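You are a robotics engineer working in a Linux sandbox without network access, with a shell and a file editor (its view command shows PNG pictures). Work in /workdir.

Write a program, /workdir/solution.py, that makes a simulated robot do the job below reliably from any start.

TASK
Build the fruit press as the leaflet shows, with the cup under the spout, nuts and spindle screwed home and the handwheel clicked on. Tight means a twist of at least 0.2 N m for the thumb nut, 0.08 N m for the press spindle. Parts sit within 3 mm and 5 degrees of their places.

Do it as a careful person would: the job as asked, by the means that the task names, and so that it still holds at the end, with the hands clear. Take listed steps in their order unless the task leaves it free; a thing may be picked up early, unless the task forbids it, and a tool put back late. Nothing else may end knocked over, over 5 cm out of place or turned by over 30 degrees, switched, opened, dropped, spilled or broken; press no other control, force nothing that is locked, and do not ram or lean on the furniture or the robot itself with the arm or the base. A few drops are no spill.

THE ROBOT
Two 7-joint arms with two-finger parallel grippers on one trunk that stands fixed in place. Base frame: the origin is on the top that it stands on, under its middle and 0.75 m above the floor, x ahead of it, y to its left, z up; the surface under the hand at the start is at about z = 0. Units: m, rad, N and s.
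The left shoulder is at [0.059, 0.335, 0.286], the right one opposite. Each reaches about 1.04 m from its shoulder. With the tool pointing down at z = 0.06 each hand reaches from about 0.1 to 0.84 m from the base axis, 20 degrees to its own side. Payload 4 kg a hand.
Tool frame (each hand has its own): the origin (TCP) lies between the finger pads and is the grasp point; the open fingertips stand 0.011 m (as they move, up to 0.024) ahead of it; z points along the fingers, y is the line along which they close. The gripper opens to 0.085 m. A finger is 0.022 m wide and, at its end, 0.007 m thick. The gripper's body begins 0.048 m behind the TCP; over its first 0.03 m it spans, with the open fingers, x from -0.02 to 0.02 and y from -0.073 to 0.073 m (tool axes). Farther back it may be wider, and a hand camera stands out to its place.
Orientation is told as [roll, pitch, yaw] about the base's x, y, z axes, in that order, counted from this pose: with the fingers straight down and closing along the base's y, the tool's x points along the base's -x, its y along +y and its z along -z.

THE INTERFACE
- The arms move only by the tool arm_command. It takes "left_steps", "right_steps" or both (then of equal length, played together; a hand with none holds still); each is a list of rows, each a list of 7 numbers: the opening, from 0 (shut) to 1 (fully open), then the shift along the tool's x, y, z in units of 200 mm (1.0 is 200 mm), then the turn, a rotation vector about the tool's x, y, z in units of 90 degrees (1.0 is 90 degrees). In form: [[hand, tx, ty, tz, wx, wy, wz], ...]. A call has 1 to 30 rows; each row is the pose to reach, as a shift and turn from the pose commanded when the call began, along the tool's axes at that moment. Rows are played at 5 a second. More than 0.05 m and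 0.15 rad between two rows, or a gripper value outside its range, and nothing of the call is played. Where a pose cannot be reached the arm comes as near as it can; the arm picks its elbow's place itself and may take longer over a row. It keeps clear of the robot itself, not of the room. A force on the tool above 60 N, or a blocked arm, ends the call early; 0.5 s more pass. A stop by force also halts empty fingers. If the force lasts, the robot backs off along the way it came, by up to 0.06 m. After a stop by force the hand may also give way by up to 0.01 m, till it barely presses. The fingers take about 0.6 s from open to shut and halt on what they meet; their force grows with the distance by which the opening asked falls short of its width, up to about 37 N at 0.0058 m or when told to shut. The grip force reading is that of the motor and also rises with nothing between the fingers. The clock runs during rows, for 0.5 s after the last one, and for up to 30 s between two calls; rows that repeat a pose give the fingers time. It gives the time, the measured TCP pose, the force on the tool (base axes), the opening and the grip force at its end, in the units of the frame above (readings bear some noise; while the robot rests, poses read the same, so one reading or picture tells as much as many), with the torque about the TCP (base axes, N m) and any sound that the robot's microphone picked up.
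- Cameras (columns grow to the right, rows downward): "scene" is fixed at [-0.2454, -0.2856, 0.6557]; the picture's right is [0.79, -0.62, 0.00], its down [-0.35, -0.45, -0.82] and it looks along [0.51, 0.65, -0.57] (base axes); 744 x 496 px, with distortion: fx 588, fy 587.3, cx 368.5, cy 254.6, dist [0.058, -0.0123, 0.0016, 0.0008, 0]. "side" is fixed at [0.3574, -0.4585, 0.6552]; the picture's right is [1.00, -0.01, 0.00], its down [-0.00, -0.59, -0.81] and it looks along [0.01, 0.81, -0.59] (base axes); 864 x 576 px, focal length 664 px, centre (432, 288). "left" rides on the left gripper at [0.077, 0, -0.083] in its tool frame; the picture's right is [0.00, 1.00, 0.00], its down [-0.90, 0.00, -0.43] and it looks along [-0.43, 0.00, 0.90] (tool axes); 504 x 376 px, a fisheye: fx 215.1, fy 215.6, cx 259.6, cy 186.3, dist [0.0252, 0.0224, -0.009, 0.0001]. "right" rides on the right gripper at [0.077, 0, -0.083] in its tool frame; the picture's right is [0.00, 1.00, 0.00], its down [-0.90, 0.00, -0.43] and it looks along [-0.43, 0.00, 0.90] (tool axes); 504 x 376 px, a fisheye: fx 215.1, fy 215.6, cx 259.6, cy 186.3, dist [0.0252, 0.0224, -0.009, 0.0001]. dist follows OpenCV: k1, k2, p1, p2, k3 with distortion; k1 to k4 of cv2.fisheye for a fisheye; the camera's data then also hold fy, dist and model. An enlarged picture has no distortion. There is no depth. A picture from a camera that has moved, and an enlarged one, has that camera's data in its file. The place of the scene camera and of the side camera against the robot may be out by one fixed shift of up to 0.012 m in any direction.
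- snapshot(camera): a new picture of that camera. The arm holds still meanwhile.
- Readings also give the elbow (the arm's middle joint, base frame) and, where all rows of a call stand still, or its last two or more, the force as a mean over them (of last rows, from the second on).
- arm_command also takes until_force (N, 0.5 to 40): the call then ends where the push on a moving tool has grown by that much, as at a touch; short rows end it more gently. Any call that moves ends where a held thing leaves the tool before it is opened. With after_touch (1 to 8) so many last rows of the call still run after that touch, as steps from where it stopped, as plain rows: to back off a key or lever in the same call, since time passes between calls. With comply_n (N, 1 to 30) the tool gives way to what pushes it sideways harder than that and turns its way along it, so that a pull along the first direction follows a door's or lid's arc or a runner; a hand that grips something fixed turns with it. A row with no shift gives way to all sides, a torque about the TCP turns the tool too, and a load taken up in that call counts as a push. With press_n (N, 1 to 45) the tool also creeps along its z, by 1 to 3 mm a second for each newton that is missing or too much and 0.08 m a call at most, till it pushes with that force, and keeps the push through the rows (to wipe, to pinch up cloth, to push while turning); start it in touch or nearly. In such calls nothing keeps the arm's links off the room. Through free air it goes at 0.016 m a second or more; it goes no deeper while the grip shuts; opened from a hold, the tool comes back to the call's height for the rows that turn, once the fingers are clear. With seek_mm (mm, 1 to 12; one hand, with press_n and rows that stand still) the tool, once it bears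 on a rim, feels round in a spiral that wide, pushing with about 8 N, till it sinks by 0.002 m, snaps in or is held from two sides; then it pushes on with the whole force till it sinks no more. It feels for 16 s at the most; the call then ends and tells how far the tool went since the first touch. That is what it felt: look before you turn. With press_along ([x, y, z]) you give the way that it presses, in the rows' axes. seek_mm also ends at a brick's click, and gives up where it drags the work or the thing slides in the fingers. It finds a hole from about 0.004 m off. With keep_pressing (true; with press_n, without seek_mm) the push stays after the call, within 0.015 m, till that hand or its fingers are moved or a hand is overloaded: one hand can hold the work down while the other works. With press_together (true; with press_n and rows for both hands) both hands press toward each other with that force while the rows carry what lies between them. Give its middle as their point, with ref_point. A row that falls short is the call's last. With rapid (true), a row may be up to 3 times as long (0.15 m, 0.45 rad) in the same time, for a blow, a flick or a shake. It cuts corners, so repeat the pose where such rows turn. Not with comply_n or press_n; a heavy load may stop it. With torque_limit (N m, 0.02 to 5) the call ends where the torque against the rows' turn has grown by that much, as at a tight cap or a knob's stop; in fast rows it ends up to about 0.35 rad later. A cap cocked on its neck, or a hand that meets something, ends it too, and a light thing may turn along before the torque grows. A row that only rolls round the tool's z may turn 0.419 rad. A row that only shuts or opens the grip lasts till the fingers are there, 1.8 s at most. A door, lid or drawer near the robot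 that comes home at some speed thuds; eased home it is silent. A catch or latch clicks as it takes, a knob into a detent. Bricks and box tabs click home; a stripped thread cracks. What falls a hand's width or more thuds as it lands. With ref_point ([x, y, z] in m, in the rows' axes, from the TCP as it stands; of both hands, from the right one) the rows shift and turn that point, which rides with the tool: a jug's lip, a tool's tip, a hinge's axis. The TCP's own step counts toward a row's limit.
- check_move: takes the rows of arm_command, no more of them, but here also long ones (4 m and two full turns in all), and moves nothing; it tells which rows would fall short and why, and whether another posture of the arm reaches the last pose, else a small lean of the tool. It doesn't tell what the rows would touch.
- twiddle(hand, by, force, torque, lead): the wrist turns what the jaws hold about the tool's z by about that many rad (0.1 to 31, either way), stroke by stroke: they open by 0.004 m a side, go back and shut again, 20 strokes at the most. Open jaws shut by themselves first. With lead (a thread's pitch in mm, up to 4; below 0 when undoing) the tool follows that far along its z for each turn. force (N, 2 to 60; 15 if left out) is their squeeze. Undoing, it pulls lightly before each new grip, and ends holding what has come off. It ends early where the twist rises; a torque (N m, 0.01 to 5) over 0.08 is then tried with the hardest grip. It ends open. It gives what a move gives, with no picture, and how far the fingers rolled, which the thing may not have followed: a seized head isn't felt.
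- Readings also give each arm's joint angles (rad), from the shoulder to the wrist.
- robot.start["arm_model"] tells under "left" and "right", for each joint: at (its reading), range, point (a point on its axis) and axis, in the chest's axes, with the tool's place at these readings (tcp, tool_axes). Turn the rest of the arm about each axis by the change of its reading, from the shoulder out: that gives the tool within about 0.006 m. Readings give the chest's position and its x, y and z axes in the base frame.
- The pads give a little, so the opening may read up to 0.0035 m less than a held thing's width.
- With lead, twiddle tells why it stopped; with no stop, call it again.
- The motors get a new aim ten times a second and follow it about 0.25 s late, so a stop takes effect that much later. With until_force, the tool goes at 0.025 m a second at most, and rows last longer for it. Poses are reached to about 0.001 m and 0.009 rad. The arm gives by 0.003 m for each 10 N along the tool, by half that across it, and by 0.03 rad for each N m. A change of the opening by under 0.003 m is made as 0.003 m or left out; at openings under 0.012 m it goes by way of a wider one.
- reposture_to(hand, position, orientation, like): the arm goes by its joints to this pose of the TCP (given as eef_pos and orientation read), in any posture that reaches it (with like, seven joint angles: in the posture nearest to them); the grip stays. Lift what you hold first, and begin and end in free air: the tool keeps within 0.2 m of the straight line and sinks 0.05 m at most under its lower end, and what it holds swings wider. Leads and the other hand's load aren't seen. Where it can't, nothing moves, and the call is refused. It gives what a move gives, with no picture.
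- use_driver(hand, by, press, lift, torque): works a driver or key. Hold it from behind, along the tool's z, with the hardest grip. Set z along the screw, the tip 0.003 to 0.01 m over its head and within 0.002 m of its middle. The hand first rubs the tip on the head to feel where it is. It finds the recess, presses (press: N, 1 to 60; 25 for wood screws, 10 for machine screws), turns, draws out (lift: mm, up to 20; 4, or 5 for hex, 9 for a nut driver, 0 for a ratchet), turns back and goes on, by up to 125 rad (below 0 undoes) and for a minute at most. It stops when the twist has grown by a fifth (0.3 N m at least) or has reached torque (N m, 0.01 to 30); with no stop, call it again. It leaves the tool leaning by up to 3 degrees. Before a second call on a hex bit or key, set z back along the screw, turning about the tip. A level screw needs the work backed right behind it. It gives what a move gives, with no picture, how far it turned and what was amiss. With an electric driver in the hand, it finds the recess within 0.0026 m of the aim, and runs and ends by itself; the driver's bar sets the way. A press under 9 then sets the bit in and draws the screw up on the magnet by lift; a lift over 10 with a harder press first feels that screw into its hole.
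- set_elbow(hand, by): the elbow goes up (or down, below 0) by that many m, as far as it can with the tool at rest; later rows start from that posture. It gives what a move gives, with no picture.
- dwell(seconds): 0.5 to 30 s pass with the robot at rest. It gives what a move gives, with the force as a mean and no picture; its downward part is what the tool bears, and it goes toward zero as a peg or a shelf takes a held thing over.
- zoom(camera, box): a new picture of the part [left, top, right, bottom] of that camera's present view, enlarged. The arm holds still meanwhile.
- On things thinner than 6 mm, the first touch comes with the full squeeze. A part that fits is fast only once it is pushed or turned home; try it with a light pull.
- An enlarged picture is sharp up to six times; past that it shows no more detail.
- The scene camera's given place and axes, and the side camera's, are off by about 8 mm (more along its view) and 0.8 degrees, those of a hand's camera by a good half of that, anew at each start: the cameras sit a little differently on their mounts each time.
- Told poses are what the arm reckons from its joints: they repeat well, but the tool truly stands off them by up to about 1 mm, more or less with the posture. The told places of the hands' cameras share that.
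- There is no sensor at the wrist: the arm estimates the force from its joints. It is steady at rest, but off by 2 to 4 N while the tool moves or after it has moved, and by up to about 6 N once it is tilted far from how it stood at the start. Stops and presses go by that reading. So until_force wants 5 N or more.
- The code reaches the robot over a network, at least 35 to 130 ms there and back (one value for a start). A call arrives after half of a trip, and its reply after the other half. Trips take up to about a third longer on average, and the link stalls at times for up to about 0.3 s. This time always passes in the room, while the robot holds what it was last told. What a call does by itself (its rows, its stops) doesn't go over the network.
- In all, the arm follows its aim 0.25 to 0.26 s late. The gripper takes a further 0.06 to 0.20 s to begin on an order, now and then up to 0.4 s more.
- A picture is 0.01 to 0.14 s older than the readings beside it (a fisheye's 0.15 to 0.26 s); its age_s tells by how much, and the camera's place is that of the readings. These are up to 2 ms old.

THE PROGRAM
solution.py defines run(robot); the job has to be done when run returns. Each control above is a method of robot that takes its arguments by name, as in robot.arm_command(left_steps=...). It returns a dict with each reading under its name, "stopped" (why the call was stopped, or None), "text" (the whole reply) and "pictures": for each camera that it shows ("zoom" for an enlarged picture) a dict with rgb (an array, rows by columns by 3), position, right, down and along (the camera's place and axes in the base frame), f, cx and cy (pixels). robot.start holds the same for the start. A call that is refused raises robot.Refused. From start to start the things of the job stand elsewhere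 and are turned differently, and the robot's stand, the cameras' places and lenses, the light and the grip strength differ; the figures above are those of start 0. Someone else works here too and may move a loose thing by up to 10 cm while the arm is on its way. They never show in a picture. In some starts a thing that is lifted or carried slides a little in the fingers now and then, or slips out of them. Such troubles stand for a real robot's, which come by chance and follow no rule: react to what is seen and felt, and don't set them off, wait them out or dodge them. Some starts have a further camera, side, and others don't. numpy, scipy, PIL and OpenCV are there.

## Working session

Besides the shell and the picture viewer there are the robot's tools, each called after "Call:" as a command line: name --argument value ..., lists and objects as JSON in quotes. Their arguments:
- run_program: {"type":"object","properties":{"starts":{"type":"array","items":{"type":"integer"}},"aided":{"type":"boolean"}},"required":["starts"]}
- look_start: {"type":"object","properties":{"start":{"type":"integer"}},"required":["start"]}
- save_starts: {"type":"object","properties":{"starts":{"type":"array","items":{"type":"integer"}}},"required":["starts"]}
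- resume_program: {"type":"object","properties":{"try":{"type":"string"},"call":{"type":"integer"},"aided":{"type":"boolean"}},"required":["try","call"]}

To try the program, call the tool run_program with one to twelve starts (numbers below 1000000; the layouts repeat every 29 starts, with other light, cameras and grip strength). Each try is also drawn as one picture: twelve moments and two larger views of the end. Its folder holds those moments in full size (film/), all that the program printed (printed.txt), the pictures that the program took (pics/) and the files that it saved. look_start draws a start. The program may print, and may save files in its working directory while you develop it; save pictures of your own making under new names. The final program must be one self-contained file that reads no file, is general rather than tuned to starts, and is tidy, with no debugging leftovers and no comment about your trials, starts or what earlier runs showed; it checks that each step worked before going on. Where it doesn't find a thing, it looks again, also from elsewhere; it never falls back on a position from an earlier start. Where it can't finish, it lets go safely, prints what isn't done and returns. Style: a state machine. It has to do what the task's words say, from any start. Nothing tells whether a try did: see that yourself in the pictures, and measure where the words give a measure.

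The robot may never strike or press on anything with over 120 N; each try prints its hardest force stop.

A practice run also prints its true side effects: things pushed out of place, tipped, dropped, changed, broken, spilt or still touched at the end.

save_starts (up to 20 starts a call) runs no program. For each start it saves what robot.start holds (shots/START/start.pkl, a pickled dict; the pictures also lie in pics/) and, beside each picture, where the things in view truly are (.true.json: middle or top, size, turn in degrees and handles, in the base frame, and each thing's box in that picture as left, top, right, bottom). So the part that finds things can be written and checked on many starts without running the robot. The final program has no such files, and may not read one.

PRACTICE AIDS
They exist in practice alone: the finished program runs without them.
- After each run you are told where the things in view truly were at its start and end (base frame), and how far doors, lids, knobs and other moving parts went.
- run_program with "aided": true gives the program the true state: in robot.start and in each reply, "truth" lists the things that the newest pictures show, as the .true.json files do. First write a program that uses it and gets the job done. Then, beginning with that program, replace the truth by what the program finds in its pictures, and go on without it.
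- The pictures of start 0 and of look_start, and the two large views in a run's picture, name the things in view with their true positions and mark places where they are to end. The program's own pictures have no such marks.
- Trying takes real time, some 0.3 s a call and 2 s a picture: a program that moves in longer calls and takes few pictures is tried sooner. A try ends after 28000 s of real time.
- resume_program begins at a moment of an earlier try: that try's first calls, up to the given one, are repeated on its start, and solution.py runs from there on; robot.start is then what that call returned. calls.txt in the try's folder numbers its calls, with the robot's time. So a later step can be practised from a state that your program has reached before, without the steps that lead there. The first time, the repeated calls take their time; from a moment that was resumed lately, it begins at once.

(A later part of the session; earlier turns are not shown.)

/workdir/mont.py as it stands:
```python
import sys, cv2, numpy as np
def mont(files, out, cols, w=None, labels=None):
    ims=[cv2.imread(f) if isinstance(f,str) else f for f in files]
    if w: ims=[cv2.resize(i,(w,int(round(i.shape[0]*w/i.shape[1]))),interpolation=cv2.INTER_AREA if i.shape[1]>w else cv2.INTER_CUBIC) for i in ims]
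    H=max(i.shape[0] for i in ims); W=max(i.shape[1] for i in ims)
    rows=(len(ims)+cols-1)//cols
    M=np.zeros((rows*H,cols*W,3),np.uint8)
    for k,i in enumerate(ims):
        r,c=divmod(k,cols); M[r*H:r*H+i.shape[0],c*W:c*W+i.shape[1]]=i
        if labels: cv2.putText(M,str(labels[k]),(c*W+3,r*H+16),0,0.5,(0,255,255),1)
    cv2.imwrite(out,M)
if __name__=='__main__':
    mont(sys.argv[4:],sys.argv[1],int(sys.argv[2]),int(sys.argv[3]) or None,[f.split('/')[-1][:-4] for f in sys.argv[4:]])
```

View /workdir/tmp/m.png

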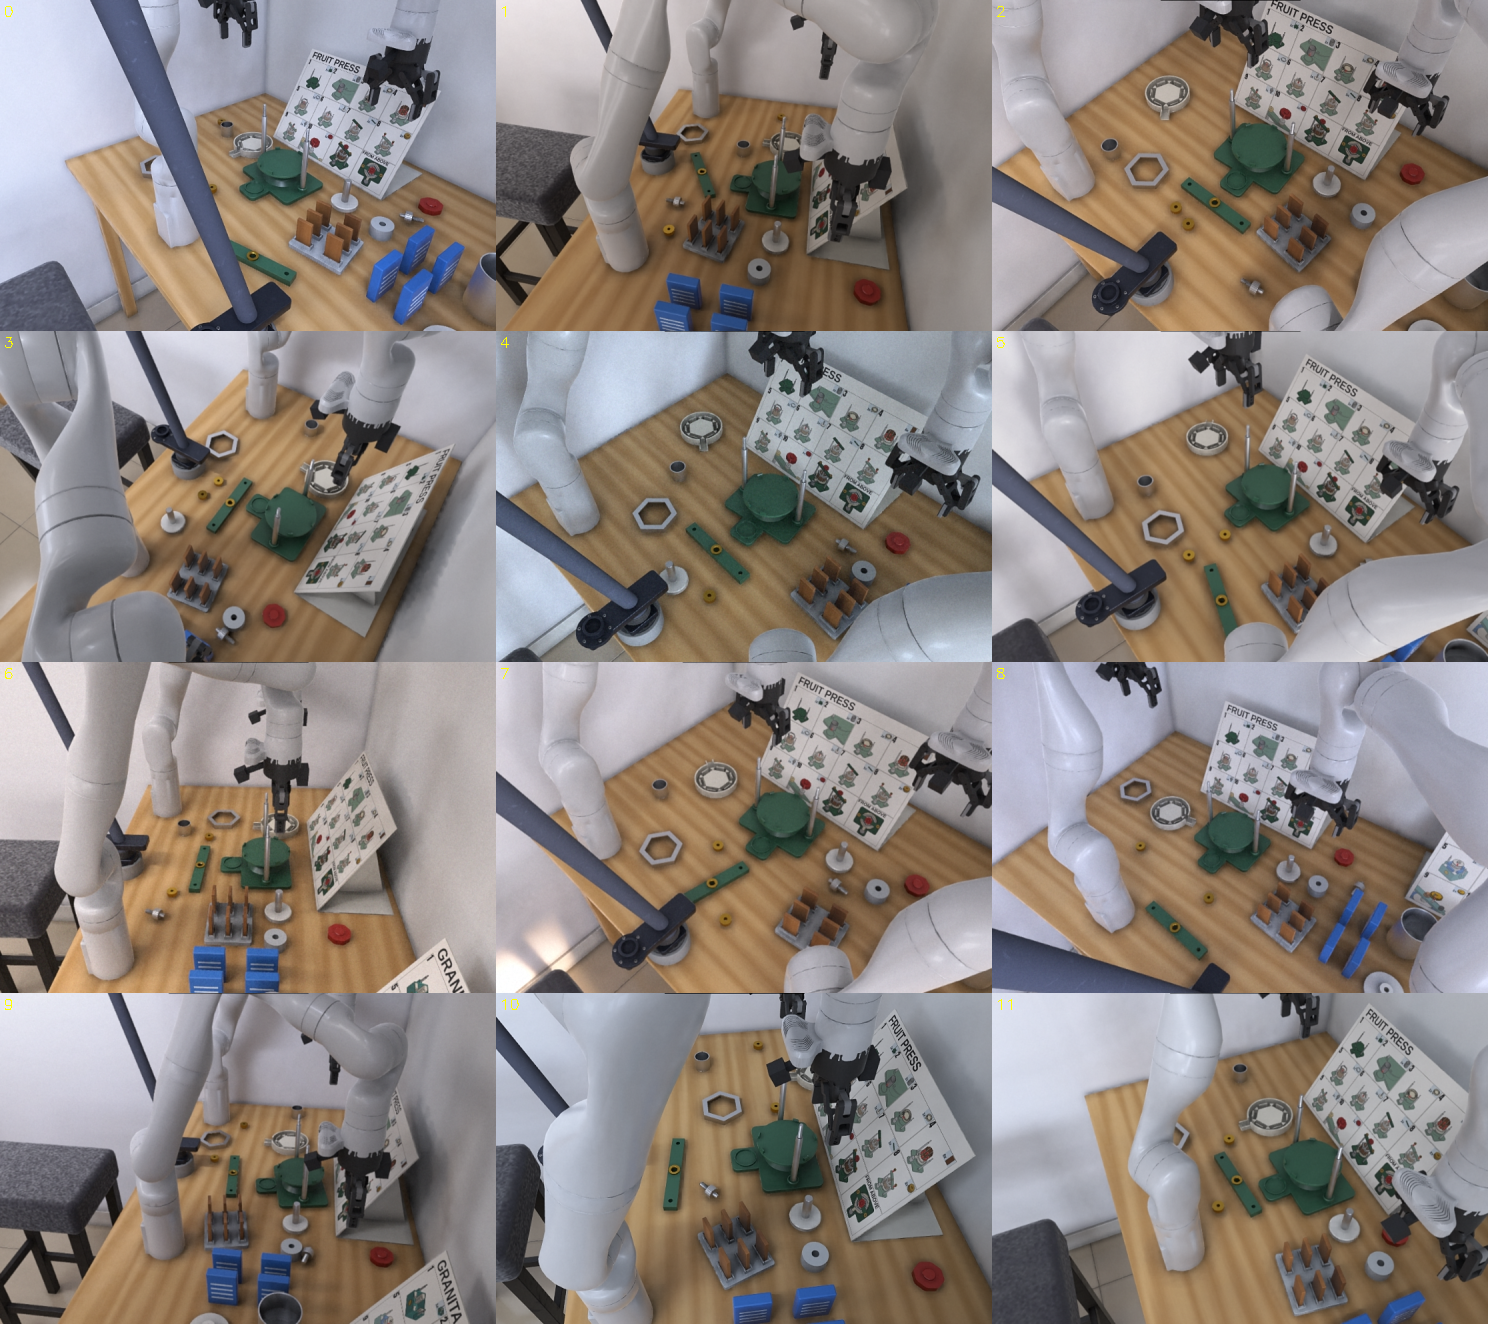

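```bash
cd /workdir; cat > solution.py <<'EOF'
import numpy as np
def run(robot):
    # leaflet panels
    for b in ([435,40,560,130],[530,65,655,160],[405,95,530,185],[500,125,625,220],[385,140,510,230],[470,180,595,275],[330,170,500,330]):
        r = robot.zoom(camera='scene', box=b)
        print(r['text'], r['pictures']['zoom']['rgb'].shape)
EOF
```

```text
(no output)
```

Call:
run_program --starts '[5]'

```text
start 5: the program ran to its end; ended at 1 s after 7 calls; force stops 0; side effects: none; picture: runs/003_start5/film.png
truly, at the start (base frame, m): press stand middle [0.407, 0.072, 0.101], turned -87.0 degrees; juice cup middle [0.194, 0.294, 0.02], turned -131.0 degrees; juice pan middle [0.447, 0.364, 0.012], turned 140.0 degrees; oak stave middle [0.262, -0.158, 0.047], turned -95.0 degrees; oak stave middle [0.256, -0.23, 0.047], turned -95.0 degrees; oak stave middle [0.302, -0.162, 0.047], turned -95.0 degrees; oak stave middle [0.296, -0.233, 0.047], turned -95.0 degrees; oak stave middle [0.342, -0.165, 0.047], turned -95.0 degrees; oak stave middle [0.336, -0.237, 0.047], turned -95.0 degrees; basket hoop middle [0.158, 0.15, 0.008], turned -81.0 degrees; press plunger middle [0.447, -0.131, 0.039], turned -91.0 degrees; press yoke middle [0.154, -0.106, 0.01], turned -109.0 degrees; thumb nut middle [0.164, 0.04, 0.008], turned -141.0 degrees; thumb nut middle [0.269, 0.036, 0.008], turned 114.0 degrees; press spindle middle [0.493, -0.244, 0.014], turned -35.0 degrees; handwheel middle [0.56, -0.362, 0.009], turned 116.0 degrees
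truly, at the end (base frame, m): press stand middle [0.407, 0.072, 0.101], turned -87.0 degrees; juice cup middle [0.194, 0.294, 0.02], turned -131.0 degrees; juice pan middle [0.447, 0.364, 0.012], turned 140.0 degrees; oak stave middle [0.262, -0.158, 0.047], turned -95.0 degrees; oak stave middle [0.256, -0.23, 0.047], turned -95.0 degrees; oak stave middle [0.302, -0.162, 0.047], turned -95.0 degrees; oak stave middle [0.296, -0.233, 0.047], turned -95.0 degrees; oak stave middle [0.342, -0.165, 0.047], turned -95.0 degrees; oak stave middle [0.336, -0.237, 0.047], turned -95.0 degrees; basket hoop middle [0.158, 0.15, 0.008], turned -81.0 degrees; press plunger middle [0.447, -0.131, 0.039], turned -91.0 degrees; press yoke middle [0.154, -0.106, 0.01], turned -109.0 degrees; thumb nut middle [0.164, 0.04, 0.008], turned -141.0 degrees; thumb nut middle [0.269, 0.036, 0.008], turned 114.0 degrees; press spindle middle [0.493, -0.244, 0.014], turned -35.0 degrees; handwheel middle [0.56, -0.362, 0.009], turned 116.0 degrees
5.58 times; it has an f, cx and cy of its own (500, 744, 3)
5.28 times; it has an f, cx and cy of its own (500, 744, 3)
5.56 times; it has an f, cx and cy of its own (500, 744, 3)
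5.27 times; it has an f, cx and cy of its own (500, 744, 3)
5.56 times; it has an f, cx and cy of its own (500, 744, 3)
5.27 times; it has an f, cx and cy of its own (500, 744, 3)
3.13 times; it has an f, cx and cy of its own (500, 744, 3)
```

```bash
cd /workdir; python3 mont.py tmp/m.png 2 0 runs/003_start5/pics/00[1-6]_zoom.png
```

```text
(no output)
```

View /workdir/tmp/m.png

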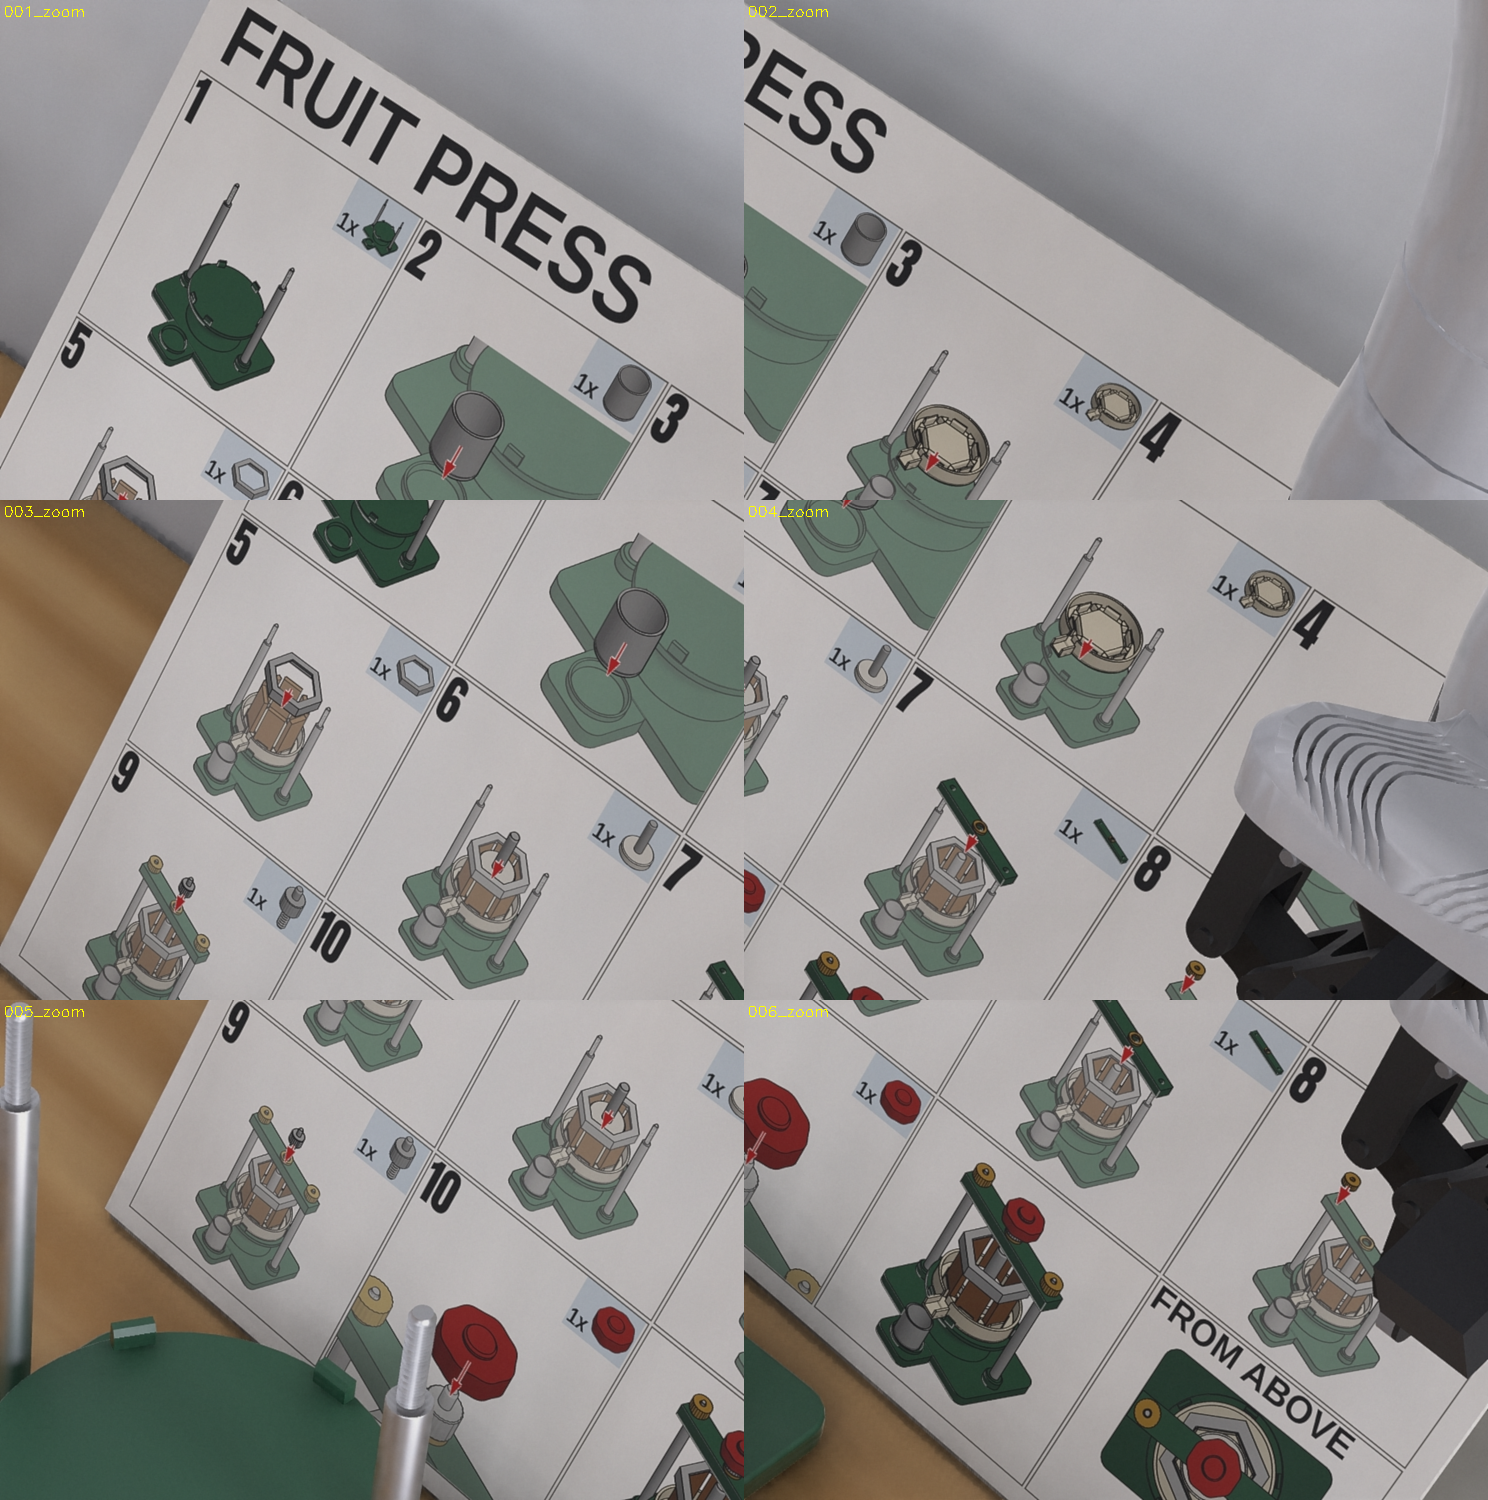

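```bash
cd /workdir; cat > dev0.py <<'EOF'
import numpy as np, pickle, time, os
from scipy.spatial.transform import Rotation as Rot
R0=np.diag([-1.,1.,-1.])
def ori(yaw=0,pitch=0,roll=0):
    return Rot.from_euler('xyz',[roll,pitch,yaw]).as_matrix()@R0
def tilt(yaw,pitch):  # yaw then tilt about own y
    return Rot.from_euler('z',yaw).as_matrix()@Rot.from_euler('y',pitch).as_matrix()@R0
class Dev:
    def __init__(s,robot):
        s.r=robot; s.last=robot.start; s.grip={h:min(1,robot.start[h+'_finger_gap']/0.085) for h in('left','right')}; s.log=[]
        s.truth={}
        s.note(robot.start)
    def note(s,r):
        if 'left_eef_pos' in r: s.last=r
        for t in r.get('truth',[]) or []: s.truth.setdefault(t['name'],[]).append(t)
        return r
    def pose(s,h):
        o=s.last[h+'_orientation']
        return np.array(s.last[h+'_eef_pos']), Rot.from_euler('xyz',o).as_matrix()@R0
    def rows(s,h,p,R,g=None,v=0.04,w=0.14,hold=0):
        p0,Ra=s.pose(h)
        if g is not None: s.grip[h]=g
        d=Ra.T@(np.array(p)-p0); rv=Rot.from_matrix(Ra.T@R).as_rotvec()
        n=max(1,int(np.ceil(max(np.linalg.norm(d)/v,np.linalg.norm(rv)/w))))
        rows=[[s.grip[h],*(d*k/n/0.2),*(rv*k/n/(np.pi/2))] for k in range(1,n+1)]
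        return [[float(x) for x in r] for r in rows+[rows[-1]]*hold]
    def go(s,h,p,R=None,g=None,v=0.04,w=0.14,hold=0,**kw):
        if R is None: R=s.pose(h)[1]
        while True:
            rows=s.rows(h,p,R,g,v,w,hold)
            t=time.time()
            r=s.note(s.r.arm_command(**{h+'_steps':rows[:30]},**kw))
            q,Rq=s.pose(h)
            print('go',h,np.round(p,4),'err',np.round((q-p)*1000,1),np.round(Rot.from_matrix(Rq@R.T).as_rotvec(),3),'F',r[h+'_force'],'gap',r[h+'_finger_gap'],r['stopped'],list(r.get('pictures',{})),'%.1fs'%(time.time()-t),'q',r[h+'_joint angles'])
            if len(rows)<=30 or r['stopped']: return r
    def zoom(s,cam,box):
        r=s.r.zoom(camera=cam,box=[int(b) for b in box]); s.log.append((cam,r['pictures']['zoom'],{k:v for k,v in s.last.items() if k not in('pictures',)})); return r
    def snap(s,cam):
        r=s.r.snapshot(camera=cam); s.log.append((cam,r['pictures'][cam],{k:v for k,v in s.last.items() if k not in('pictures',)})); return r
    def save(s,name):
        pickle.dump(s.log,open(name,'wb'))
EOF
cat > ex1.py <<'EOF'
def run(robot):
    d=Dev(robot)
    T={t['name']:t for t in robot.start['truth']}
    def look(h,pt,dist,yaw=0,pitch=0,half=60):
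        R=tilt(yaw,pitch)
        along=R@np.array([-0.43,0,0.903]); cam=np.array(pt)-dist*along
        p=cam-R@np.array([0.077,0,-0.083])
        q,Rq=d.pose(h)
        d.go(h,[q[0],q[1],max(q[2],0.28)]); d.go(h,[p[0],p[1],max(p[2],0.28)],R); r=d.go(h,p,R)
        r=d.zoom(h,[260-half,186-half*.75,260+half,186+half*.75])
        print(r['text'],r.keys())
    r=d.go('left',[0.36,0.12,0.36]); print(r['text']); print(r.keys())
    look('left',T['juice pan']['centre'],0.25,0,0,85)
    look('left',T['juice pan']['centre'],0.25,0,0.44,85)
    look('left',T['basket hoop']['centre'],0.25,-1.0,0,75)
    look('left',T['juice cup']['centre'],0.22,0,0,45)
    look('left',[0.4,0.07,0.05],0.36,0,0.44,90)
    d.go('left',[0.35,0.35,0.36],ori())
    look('right',T['press spindle']['centre'],0.22,0,0,45)
    look('right',T['handwheel']['centre'],0.22,0,0,45)
    look('right',T['press plunger']['centre'],0.26,0,0,60)
    look('right',[0.3,-0.2,0.04],0.28,0,0.2,80)
    look('right',T['press yoke']['centre'],0.28,1.0,0.2,100)
    look('right',[0.269,0.036,0.008],0.22,0.5,0,42)
    r=d.snap('right'); print(r['text'], r.keys())
    d.save('ex1.pkl')
EOF
cat dev0.py ex1.py > solution.py
```

```text
(no output)
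```

Call:
run_program --starts '[5]' --aided true

```text
start 5: the program ran to its end; ended at 54 s after 47 calls; force stops 0; side effects: none; picture: runs/004_start5/film.png
truly, at the start (base frame, m): press stand middle [0.407, 0.072, 0.101], turned -87.0 degrees; juice cup middle [0.194, 0.294, 0.02], turned -131.0 degrees; juice pan middle [0.447, 0.364, 0.012], turned 140.0 degrees; oak stave middle [0.262, -0.158, 0.047], turned -95.0 degrees; oak stave middle [0.256, -0.23, 0.047], turned -95.0 degrees; oak stave middle [0.302, -0.162, 0.047], turned -95.0 degrees; oak stave middle [0.296, -0.233, 0.047], turned -95.0 degrees; oak stave middle [0.342, -0.165, 0.047], turned -95.0 degrees; oak stave middle [0.336, -0.237, 0.047], turned -95.0 degrees; basket hoop middle [0.158, 0.15, 0.008], turned -81.0 degrees; press plunger middle [0.447, -0.131, 0.039], turned -91.0 degrees; press yoke middle [0.154, -0.106, 0.01], turned -109.0 degrees; thumb nut middle [0.164, 0.04, 0.008], turned -141.0 degrees; thumb nut middle [0.269, 0.036, 0.008], turned 114.0 degrees; press spindle middle [0.493, -0.244, 0.014], turned -35.0 degrees; handwheel middle [0.56, -0.362, 0.009], turned 116.0 degrees
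truly, at the end (base frame, m): press stand middle [0.407, 0.072, 0.101], turned -87.0 degrees; juice cup middle [0.194, 0.294, 0.02], turned -131.0 degrees; juice pan middle [0.447, 0.364, 0.012], turned 140.0 degrees; oak stave middle [0.262, -0.158, 0.047], turned -95.0 degrees; oak stave middle [0.256, -0.23, 0.047], turned -95.0 degrees; oak stave middle [0.302, -0.162, 0.047], turned -95.0 degrees; oak stave middle [0.296, -0.233, 0.047], turned -95.0 degrees; oak stave middle [0.342, -0.165, 0.047], turned -95.0 degrees; oak stave middle [0.336, -0.237, 0.047], turned -95.0 degrees; basket hoop middle [0.158, 0.15, 0.008], turned -81.0 degrees; press plunger middle [0.447, -0.131, 0.039], turned -91.0 degrees; press yoke middle [0.154, -0.106, 0.01], turned -109.0 degrees; thumb nut middle [0.164, 0.04, 0.008], turned -141.0 degrees; thumb nut middle [0.269, 0.036, 0.008], turned 114.0 degrees; press spindle middle [0.493, -0.244, 0.014], turned -35.0 degrees; handwheel middle [0.56, -0.362, 0.009], turned 116.0 degrees
2  0.003] F [-0.6, -0.7, 0.8] gap 0.0851 None [] 0.7s q [-0.272, 0.522, -1.22, 1.621, 0.503, 1.354, 2.128]
go right [ 0.4122 -0.131   0.1908] err [ 0.   1.1 -0.4] [-0.004  0.003 -0.005] F [-0.7, 0.2, 0.2] gap 0.0851 None [] 0.7s q [-0.206, 0.62, -1.115, 1.792, 0.616, 1.133, 2.019]
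4.04 times; it has an f, cx and cy of its own dict_keys(['stopped', 'text', '4.04 times; it has an f, cx and cy of its own', 'truth', 'pictures'])
go right [ 0.4122 -0.1299  0.28  ] err [ 0.3 -1.7  0.9] [ 0.002 -0.003 -0.   ] F [0.7, 0.6, -0.1] gap 0.0851 None [] 0.4s q [-0.272, 0.517, -1.211, 1.618, 0.494, 1.358, 2.133]
go right [ 0.2912 -0.2     0.28  ] err [-0.2  0.3  0. ] [ 0.005 -0.001  0.004] F [0.0, 0.6, 1.4] gap 0.0851 None [] 0.5s q [-0.712, 0.4, -1.494, 1.873, 0.257, 1.386, 2.278]
go right [ 0.2912 -0.2     0.2151] err [-0.4 -0.1 -0.7] [ 0.002  0.008 -0.004] F [-0.4, 0.7, 0.9] gap 0.0851 None [] 0.4s q [-0.576, 0.485, -1.354, 2.011, 0.349, 1.199, 2.194]
2.94 times; it has an f, cx and cy of its own dict_keys(['stopped', 'text', '2.94 times; it has an f, cx and cy of its own', 'truth', 'pictures'])
go right [ 0.2908 -0.2001  0.28  ] err [0.2 0.1 0.7] [-0.004 -0.005 -0.   ] F [-0.5, -0.7, -0.6] gap 0.0851 None [] 0.4s q [-0.703, 0.401, -1.487, 1.868, 0.258, 1.395, 2.265]
go right [ 0.1492 -0.1134  0.28  ] err [-0.7 -0.9 -0.4] [-0.007 -0.     0.003] F [1.0, -1.6, 0.9] gap 0.0851 None [] 0.9s q [-0.11, 0.389, -1.623, 1.932, 0.288, 1.424, 2.52]
go right [ 0.1492 -0.1134  0.1851] err [0.4 1.1 0.8] [0.006 0.004 0.001] F [-1.5, 0.4, 1.1] gap 0.0851 None [] 0.4s q [0.113, 0.503, -1.382, 2.136, 0.435, 1.127, 2.395]
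2.26 times; it has an f, cx and cy of its own dict_keys(['stopped', 'text', '2.26 times; it has an f, cx and cy of its own', 'truth', 'pictures'])
go right [ 0.1496 -0.1123  0.28  ] err [ 0.  -0.2 -0.9] [ 0.004 -0.003 -0.002] F [-0.9, -1.4, 0.3] gap 0.0851 None [] 0.4s q [-0.134, 0.387, -1.635, 1.937, 0.286, 1.408, 2.531]
go right [0.2536 0.0276 0.28  ] err [-0.1  0.5  0.4] [-0.002 -0.001  0.001] F [-0.3, 0.4, -0.4] gap 0.0851 None [] 0.6s q [0.316, 0.497, -1.157, 1.611, 0.466, 1.344, 2.105]
go right [0.2536 0.0276 0.1237] err [-0.7 -0.4 -0.4] [-0.001 -0.003  0.002] F [1.1, -1.4, 0.4] gap 0.0851 None [] 0.7s q [0.443, 0.686, -0.962, 1.892, 0.7, 0.942, 1.902]
5.88 times; it has an f, cx and cy of its own dict_keys(['stopped', 'text', '5.88 times; it has an f, cx and cy of its own', 'truth', 'pictures'])
taken dict_keys(['stopped', 'text', 'taken', 'truth', 'pictures'])
```

```bash
cd /workdir; head -c 2500 runs/004_start5/printed.txt; ls runs/004_start5 runs/004_start5/pics | tr '\n' ' '; cat runs/004_start5/pics/*zoom.json | head -c 600;  python3 mont.py tmp/m.png 3 0 runs/004_start5/pics/*_zoom.png runs/004_start5/pics/0[1-9]*_right.png
```

```text
go left [0.36 0.12 0.36] err [0.1 0.1 0.5] [0. 0. 0.] F [0.0, -1.0, 0.5] gap 0.0851 None [] 0.3s q [0.302, 0.143, -0.36, 1.541, 0.051, 1.463, 2.471]
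time_s: 0.8
left_eef_pos: [0.3601, 0.1201, 0.3605]
left_orientation: [-0.002, -0.002, 0.007]
left_force: [0.0, -1.0, 0.5]
left_wrist_torque: [0.02, -0.02, 0.18]
left_finger_gap: 0.0851
left_finger_force: 0.0
left_joint angles: [0.302, 0.143, -0.36, 1.541, 0.051, 1.463, 2.471]
left_elbow: [0.117, 0.318, 0.703]
right_eef_pos: [0.4755, -0.2628, 0.2739]
right_orientation: [0.0, 0.002, 0.0]
right_force: [-0.3, -0.2, 0.3]
right_wrist_torque: [0.04, -0.04, 0.0]
right_finger_gap: 0.0851
right_finger_force: 0.1
right_joint angles: [-0.6, 0.593, -1.25, 1.581, 0.569, 1.386, 2.435]
right_elbow: [0.2439, -0.4681, 0.6382]
left joints allow a turn about the tool's z of: [0.524, -5.585]
chest position: [0.0001, -0.0001, 0.2858]
chest axes: [[1.0, 0.0, 0.0], [0.0, 1.0, 0.0], [0.0, 0.0, 1.0]]
dict_keys(['stopped', 'text', 'time_s', 'left_eef_pos', 'left_orientation', 'left_force', 'left_wrist_torque', 'left_finger_gap', 'left_finger_force', 'left_joint angles', 'left_elbow', 'right_eef_pos', 'right_orientation', 'right_force', 'right_wrist_torque', 'right_finger_gap', 'right_finger_force', 'right_joint angles', 'right_elbow', "left joints allow a turn about the tool's z of", 'chest position', 'chest axes', 'truth', 'pictures'])
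go left [0.3601 0.1201 0.3605] err [ 0.2  0.  -0.3] [0. 0. 0.] F [0.1, -1.0, 0.5] gap 0.0851 None [] 0.3s q [0.302, 0.145, -0.36, 1.541, 0.051, 1.463, 2.471]
go left [0.4165 0.364  0.28  ] err [-0.5 -0.1 -0.4] [-0.003  0.    -0.002] F [-0.6, -1.1, -0.4] gap 0.0851 None [] 0.8s q [-0.728, 0.227, -0.763, 1.763, 0.162, 1.218, 3.065]
go left [0.4165 0.364  0.1548] err [-0.3  0.1  0.3] [ 0.004  0.002 -0.   ] F [-1.0, 0.7, 0.8] gap 0.0851 None [] 0.5s q [-0.606, 0.41, -0.674, 2.004, 0.346, 0.841, 2.88]
2.74 times; it has an f, cx and cy of its own dict_keys(['stopped', 'text', '2.74 times; it has an f, cx and cy of its own', 'truth', 'pictures'])
go left [0.4162 0.3641 0.28  ] err [0.1 0.6 0. ] [ 0.001 -0.003 -0.   ] F [-1.0, 0.6, 0.1] gap 0.0851 None [] 0.5s q [-0.726, 0.223, -0.766, 1.765, 0.169, 1.216, 3.056]
go left [0.4802 0.364  0.28  ] err [0.4 0.6 0.1] [-0.002  0.002  0.005] F [-1.7, 0.3, 0.0] gap 0.0851 None [] 0.4s q [-0.382, 0.714, -0.656, 1.141, 0.319, 1.845, 2.918]
go left [0.4802 0.364  0.1541] err [ 0.1 -0.5 -0.4] [-0.     0.002  0.002] F [-2.2, 0.4, 0.5] gap 0.0851 None [] 0.5s q [-0.391, 0.838runs/004_start5: calls.txt ex1.pkl film film.png pics printed.txt solution.py  runs/004_start5/pics: 000_left.json 000_left.png 000_right.json 000_right.png 000_scene.json 000_scene.png 000_side.json 000_side.png 006_zoom.json 006_zoom.png 010_zoom.json 010_zoom.png 015_zoom.json 015_zoom.png 020_zoom.json 020_zoom.png 025_zoom.json 025_zoom.png 031_zoom.json 031_zoom.png 036_zoom.json 036_zoom.png 041_zoom.json 041_zoom.png 045_zoom.json 045_zoom.png 050_zoom.json 050_zoom.png 055_zoom.json 055_zoom.png 056_right.json 056_right.png {"position": [0.3397, 0.3625, 0.2375], "right": [-0.0001, 1.0, 0.0046], "down": [0.9037, -0.002, 0.428], "along": [0.428, 0.0042, -0.9037], "f":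 589.9, "cx": 250.5, "cy": 254.4, "age_s": 0.24}{"position": [0.4466, 0.3626, 0.2609], "right": [-0.0024, 1.0, 0.0006], "down": [1.0, 0.0024, 0.0032], "along": [0.0032, 0.0006, -1.0], "f": 589.9, "cx": 250.5, "cy": 254.4, "age_s": 0.25}{"position": [0.0999, 0.2396, 0.2334], "right": [0.8411, 0.5409, 0.001], "down": [0.4886, -0.7606, 0.4274], "along": [0.2319, -0.359, -0.9041], "f": 679.9, "cx": 250.3, "cy": 254.5, "age_s": 0.221}{"position": [0.0911, 0
```

View /workdir/tmp/m.png

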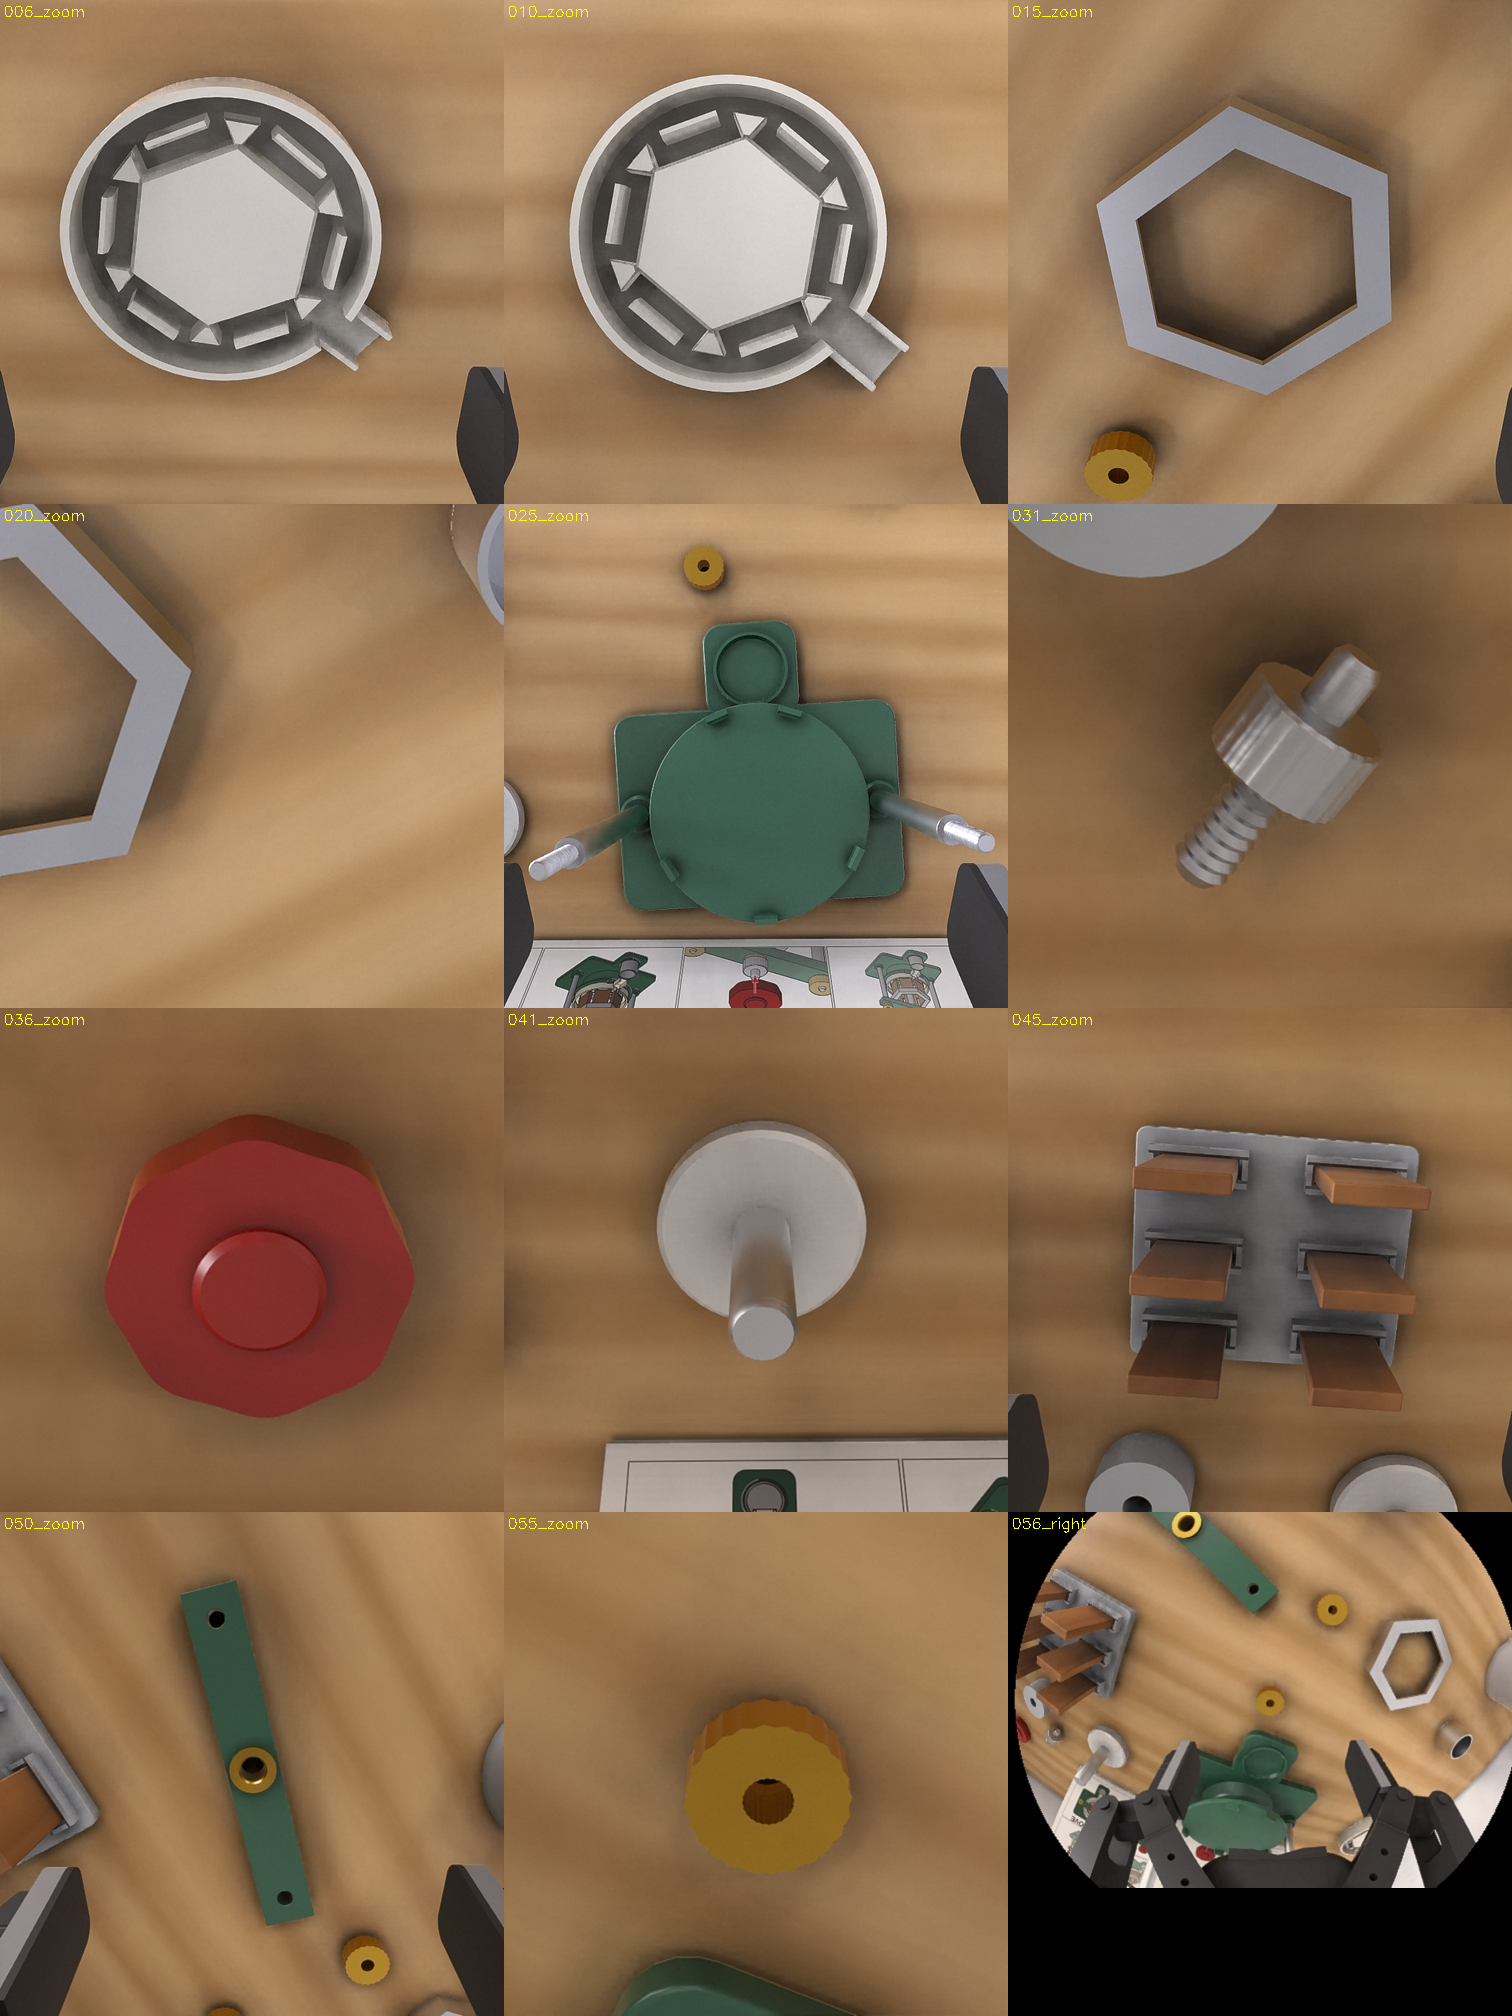

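```bash
cd /workdir; grep '^go' runs/004_start5/printed.txt | sed -n 8,22p | cut -c1-230; cat runs/004_start5/calls.txt | sed -n 1,12p
cat > ex2.py <<'EOF'
def run(robot):
    d=Dev(robot)
    # left hand looks at the right hand from the side
    d.go('right',[0.36,-0.20,0.33],ori(np.pi/2))
    R=tilt(-np.pi/2,np.pi/2-0.44+0.44*0)  # camera axis about level
    R=tilt(-np.pi/2,-(np.pi/2-0.445))
    along=R@np.array([-0.43,0,0.903]); print(along)
    cam=np.array([0.36,-0.20,0.40])-0.36*along
    p=cam-R@np.array([0.077,0,-0.083])
    d.go('left',[0.36,0.15,0.40],ori(-np.pi/2))
    d.go('left',p,R)
    for yaw,gs in ((np.pi/2,(1,0.6,0.33,0.1)),(np.pi,(0.1,))):
        for g in gs:
            d.go('right',[0.36,-0.20,0.33],ori(yaw),g=g,hold=4)
            d.zoom('left',[260-70,186-70,260+70,186+70])
            d.zoom('right',[260-130,186-50,260+130,376])
    d.snap('side')
    d.save('ex2.pkl')
EOF
cat dev0.py ex2.py > solution.py
```

```text
go left [0.4803 0.3635 0.28  ] err [-0.5  0.4  0.9] [-0.    -0.006 -0.006] F [-1.1, 0.9, -0.2] gap 0.0851 None [] 0.4s q [-0.386, 0.71, -0.67, 1.148, 0.326, 1.841, 2.915]
go left [0.1415 0.1757 0.28  ] err [77.7 42.7  0.2] [0.068 0.083 0.23 ] F [-1.6, -0.4, 0.3] gap 0.0851 stopped in row 10 (left hand): the arm was blocked (upper arm on something outside); the commanded pose is now the measured one
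go left [0.1415 0.1757 0.1508] err [-0.2 -0.1  0.5] [ 0.005 -0.002 -0.   ] F [-0.3, -0.7, 0.6] gap 0.0851 None [] 0.5s q [-0.483, 0.218, -1.705, 2.491, 0.339, 0.714, 2.656]
go left [0.1413 0.1756 0.28  ] err [-0.7  1.7 -1.9] [ 0.009 -0.006 -0.005] F [-2.0, -0.3, -0.5] gap 0.0851 None [] 0.6s q [-0.808, 0.473, -2.344, 2.176, 0.351, 1.335, 2.464]
go left [0.1764 0.294  0.28  ] err [ -36.  -116.4   -1.6] [ 0.017  0.    -1.002] F [-1.0, -0.5, -0.5] gap 0.0851 stopped in row 2 (left hand): the arm was blocked (forearm on something outside); the commanded pose is now the measu
go left [0.1764 0.294  0.1357] err [-20.3 -64.7  79.9] [ 0.006  0.003 -0.556] F [-1.4, -1.0, 1.0] gap 0.0851 None [] 1.3s q [-2.021, 0.314, -2.817, 2.414, 0.119, 1.037, 2.826]
go left [0.1561 0.2293 0.28  ] err [ -0.1   0.1 -30.4] [ 0.    -0.004  0.001] F [-0.1, -0.3, -0.2] gap 0.0851 stopped in row 2 (left hand): the arm was blocked (upper arm on something outside); the commanded pose is now the measur
go left [0.4327 0.07   0.3022] err [ 0.1  1.  -0.7] [-0.002  0.005 -0.002] F [-1.5, 1.4, 0.9] gap 0.0851 None [] 1.1s q [-2.478, -0.693, -2.634, 1.026, -0.422, 1.925, 2.896]
go left [0.4327 0.07   0.3022] err [-0.  -0.6  0.8] [-0.    -0.009 -0.002] F [-2.4, 1.5, -0.1] gap 0.0851 None [] 0.3s q [-2.47, -0.684, -2.63, 1.031, -0.421, 1.915, 2.892]
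go left [0.35 0.35 0.36] err [ 18.8 -71.7 -14. ] [0.002 0.112 0.007] F [-0.7, -0.9, -0.1] gap 0.0851 None [] 0.8s q [-2.988, -0.089, -3.058, 1.646, -0.014, 1.518, 3.067]
go right [ 0.4755 -0.2626  0.28  ] err [-0.1 -0.3 -0.2] [ 0.    -0.    -0.002] F [0.4, 0.6, 0.0] gap 0.0851 None [] 0.5s q [-0.604, 0.586, -1.255, 1.569, 0.562, 1.4, 2.442]
go right [ 0.4754 -0.244   0.28  ] err [ 0.3  0.5 -0.2] [-0.002  0.002 -0.002] F [-0.4, -0.2, 1.1] gap 0.0851 None [] 0.3s q [-0.543, 0.59, -1.237, 1.555, 0.562, 1.403, 2.4]
go right [ 0.4754 -0.244   0.1297] err [ 0.1 -0.2 -0.4] [0.    0.003 0.   ] F [-0.5, 0.4, 1.9] gap 0.0851 None [] 0.5s q [-0.454, 0.759, -1.056, 1.82, 0.768, 1.04, 2.231]
go right [ 0.4755 -0.2442  0.28  ] err [-0.6 -0.2  1.6] [ 0.002 -0.005 -0.   ] F [-0.9, -0.7, -1.7] gap 0.0851 None [] 0.5s q [-0.552, 0.583, -1.243, 1.559, 0.559, 1.401, 2.405]
go right [ 0.5424 -0.362   0.28  ] err [ 0.4 -0.2 -0.7] [0.002 0.    0.002] F [-0.1, 0.4, 0.5] gap 0.0851 None [] 0.5s q [-0.681, 0.71, -1.189, 1.354, 0.651, 1.496, 2.683]
1 0.8 s arm_command
2 1.6 s arm_command
3 4.2 s arm_command
4 5.5 s arm_command
5 5.6 s zoom
6 7.0 s arm_command
7 8.4 s arm_command
8 10.0 s arm_command
9 10.1 s zoom
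10 11.4 s arm_command
11 14.1 s arm_command
12 15.6 s arm_command
```

Call:
run_program --starts '[5]' --aided true

```text
start 5: the program ran to its end; ended at 17 s after 19 calls; force stops 0; side effects: none; picture: runs/005_start5/film.png
truly, at the start (base frame, m): press stand middle [0.407, 0.072, 0.101], turned -87.0 degrees; juice cup middle [0.194, 0.294, 0.02], turned -131.0 degrees; juice pan middle [0.447, 0.364, 0.012], turned 140.0 degrees; oak stave middle [0.262, -0.158, 0.047], turned -95.0 degrees; oak stave middle [0.256, -0.23, 0.047], turned -95.0 degrees; oak stave middle [0.302, -0.162, 0.047], turned -95.0 degrees; oak stave middle [0.296, -0.233, 0.047], turned -95.0 degrees; oak stave middle [0.342, -0.165, 0.047], turned -95.0 degrees; oak stave middle [0.336, -0.237, 0.047], turned -95.0 degrees; basket hoop middle [0.158, 0.15, 0.008], turned -81.0 degrees; press plunger middle [0.447, -0.131, 0.039], turned -91.0 degrees; press yoke middle [0.154, -0.106, 0.01], turned -109.0 degrees; thumb nut middle [0.164, 0.04, 0.008], turned -141.0 degrees; thumb nut middle [0.269, 0.036, 0.008], turned 114.0 degrees; press spindle middle [0.493, -0.244, 0.014], turned -35.0 degrees; handwheel middle [0.56, -0.362, 0.009], turned 116.0 degrees
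truly, at the end (base frame, m): press stand middle [0.407, 0.072, 0.101], turned -87.0 degrees; juice cup middle [0.194, 0.294, 0.02], turned -131.0 degrees; juice pan middle [0.447, 0.364, 0.012], turned 140.0 degrees; oak stave middle [0.262, -0.158, 0.047], turned -95.0 degrees; oak stave middle [0.256, -0.23, 0.047], turned -95.0 degrees; oak stave middle [0.302, -0.162, 0.047], turned -95.0 degrees; oak stave middle [0.296, -0.233, 0.047], turned -95.0 degrees; oak stave middle [0.342, -0.165, 0.047], turned -95.0 degrees; oak stave middle [0.336, -0.237, 0.047], turned -95.0 degrees; basket hoop middle [0.158, 0.15, 0.008], turned -81.0 degrees; press plunger middle [0.447, -0.131, 0.039], turned -91.0 degrees; press yoke middle [0.154, -0.106, 0.01], turned -109.0 degrees; thumb nut middle [0.164, 0.04, 0.008], turned -141.0 degrees; thumb nut middle [0.269, 0.036, 0.008], turned 114.0 degrees; press spindle middle [0.493, -0.244, 0.014], turned -35.0 degrees; handwheel middle [0.56, -0.362, 0.009], turned 116.0 degrees
go right [ 0.36 -0.2   0.33] err [-0.1  0.7  0.1] [-0.002 -0.002  0.002] F [0.1, -0.5, -0.2] gap 0.0851 None [] 0.9s q [-0.387, 1.04, -2.185, 1.716, 0.89, 2.005, 3.06]
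[ 2.22078871e-16 -1.00015432e+00 -5.80879791e-04]
go left [0.36 0.15 0.4 ] err [-0.1 -1.2 -2.4] [-0.003 -0.003  0.068] F [-1.9, -0.6, 0.3] gap 0.0851 None [] 1.1s q [-0.257, 0.883, -2.108, 1.459, 0.852, 2.051, 3.06]
go left [0.36  0.052 0.434] err [ -1.   71.8 -27.8] [0.861 0.017 0.046] F [-0.6, -0.6, 0.7] gap 0.0851 stopped in row 4 (left hand): the arm was blocked (forearm on something outside); the commanded pose is now the measured one [] 0.7s q [-0.363, 0.958, -2.264, 1.541, 0.876, 1.878, 3.053]
go right [ 0.36 -0.2   0.33] err [-0.6  0.   0.2] [0. 0. 0.] F [0.6, -0.9, 0.4] gap 0.0851 None [] 0.5s q [-0.393, 1.04, -2.187, 1.717, 0.888, 2.004, 3.06]
go right [ 0.36 -0.2   0.33] err [ 0.5 -0.9  0.2] [0. 0. 0.] F [-0.2, -0.4, 0.2] gap 0.0511 None [] 0.5s q [-0.394, 1.042, -2.187, 1.716, 0.89, 2.005, 3.063]
go right [ 0.36 -0.2   0.33] err [-0.4  0.8 -0.1] [0. 0. 0.] F [-1.0, -0.9, 1.7] gap 0.0283 None [] 0.4s q [-0.391, 1.04, -2.185, 1.716, 0.888, 2.002, 3.06]
go right [ 0.36 -0.2   0.33] err [ 0.5  0.1 -0.1] [0. 0. 0.] F [-0.6, -1.3, 1.6] gap 0.0084 None [] 0.5s q [-0.393, 1.042, -2.185, 1.716, 0.89, 2.004, 3.061]
go right [ 0.36 -0.2   0.33] err [ 0.4  0.  -0.2] [ 0.002  0.002 -1.527] F [0.3, 0.6, -0.2] gap 0.0084 None [] 0.3s q [-0.36, 1.077, -2.227, 1.717, 0.908, 2.051, 3.06]
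```

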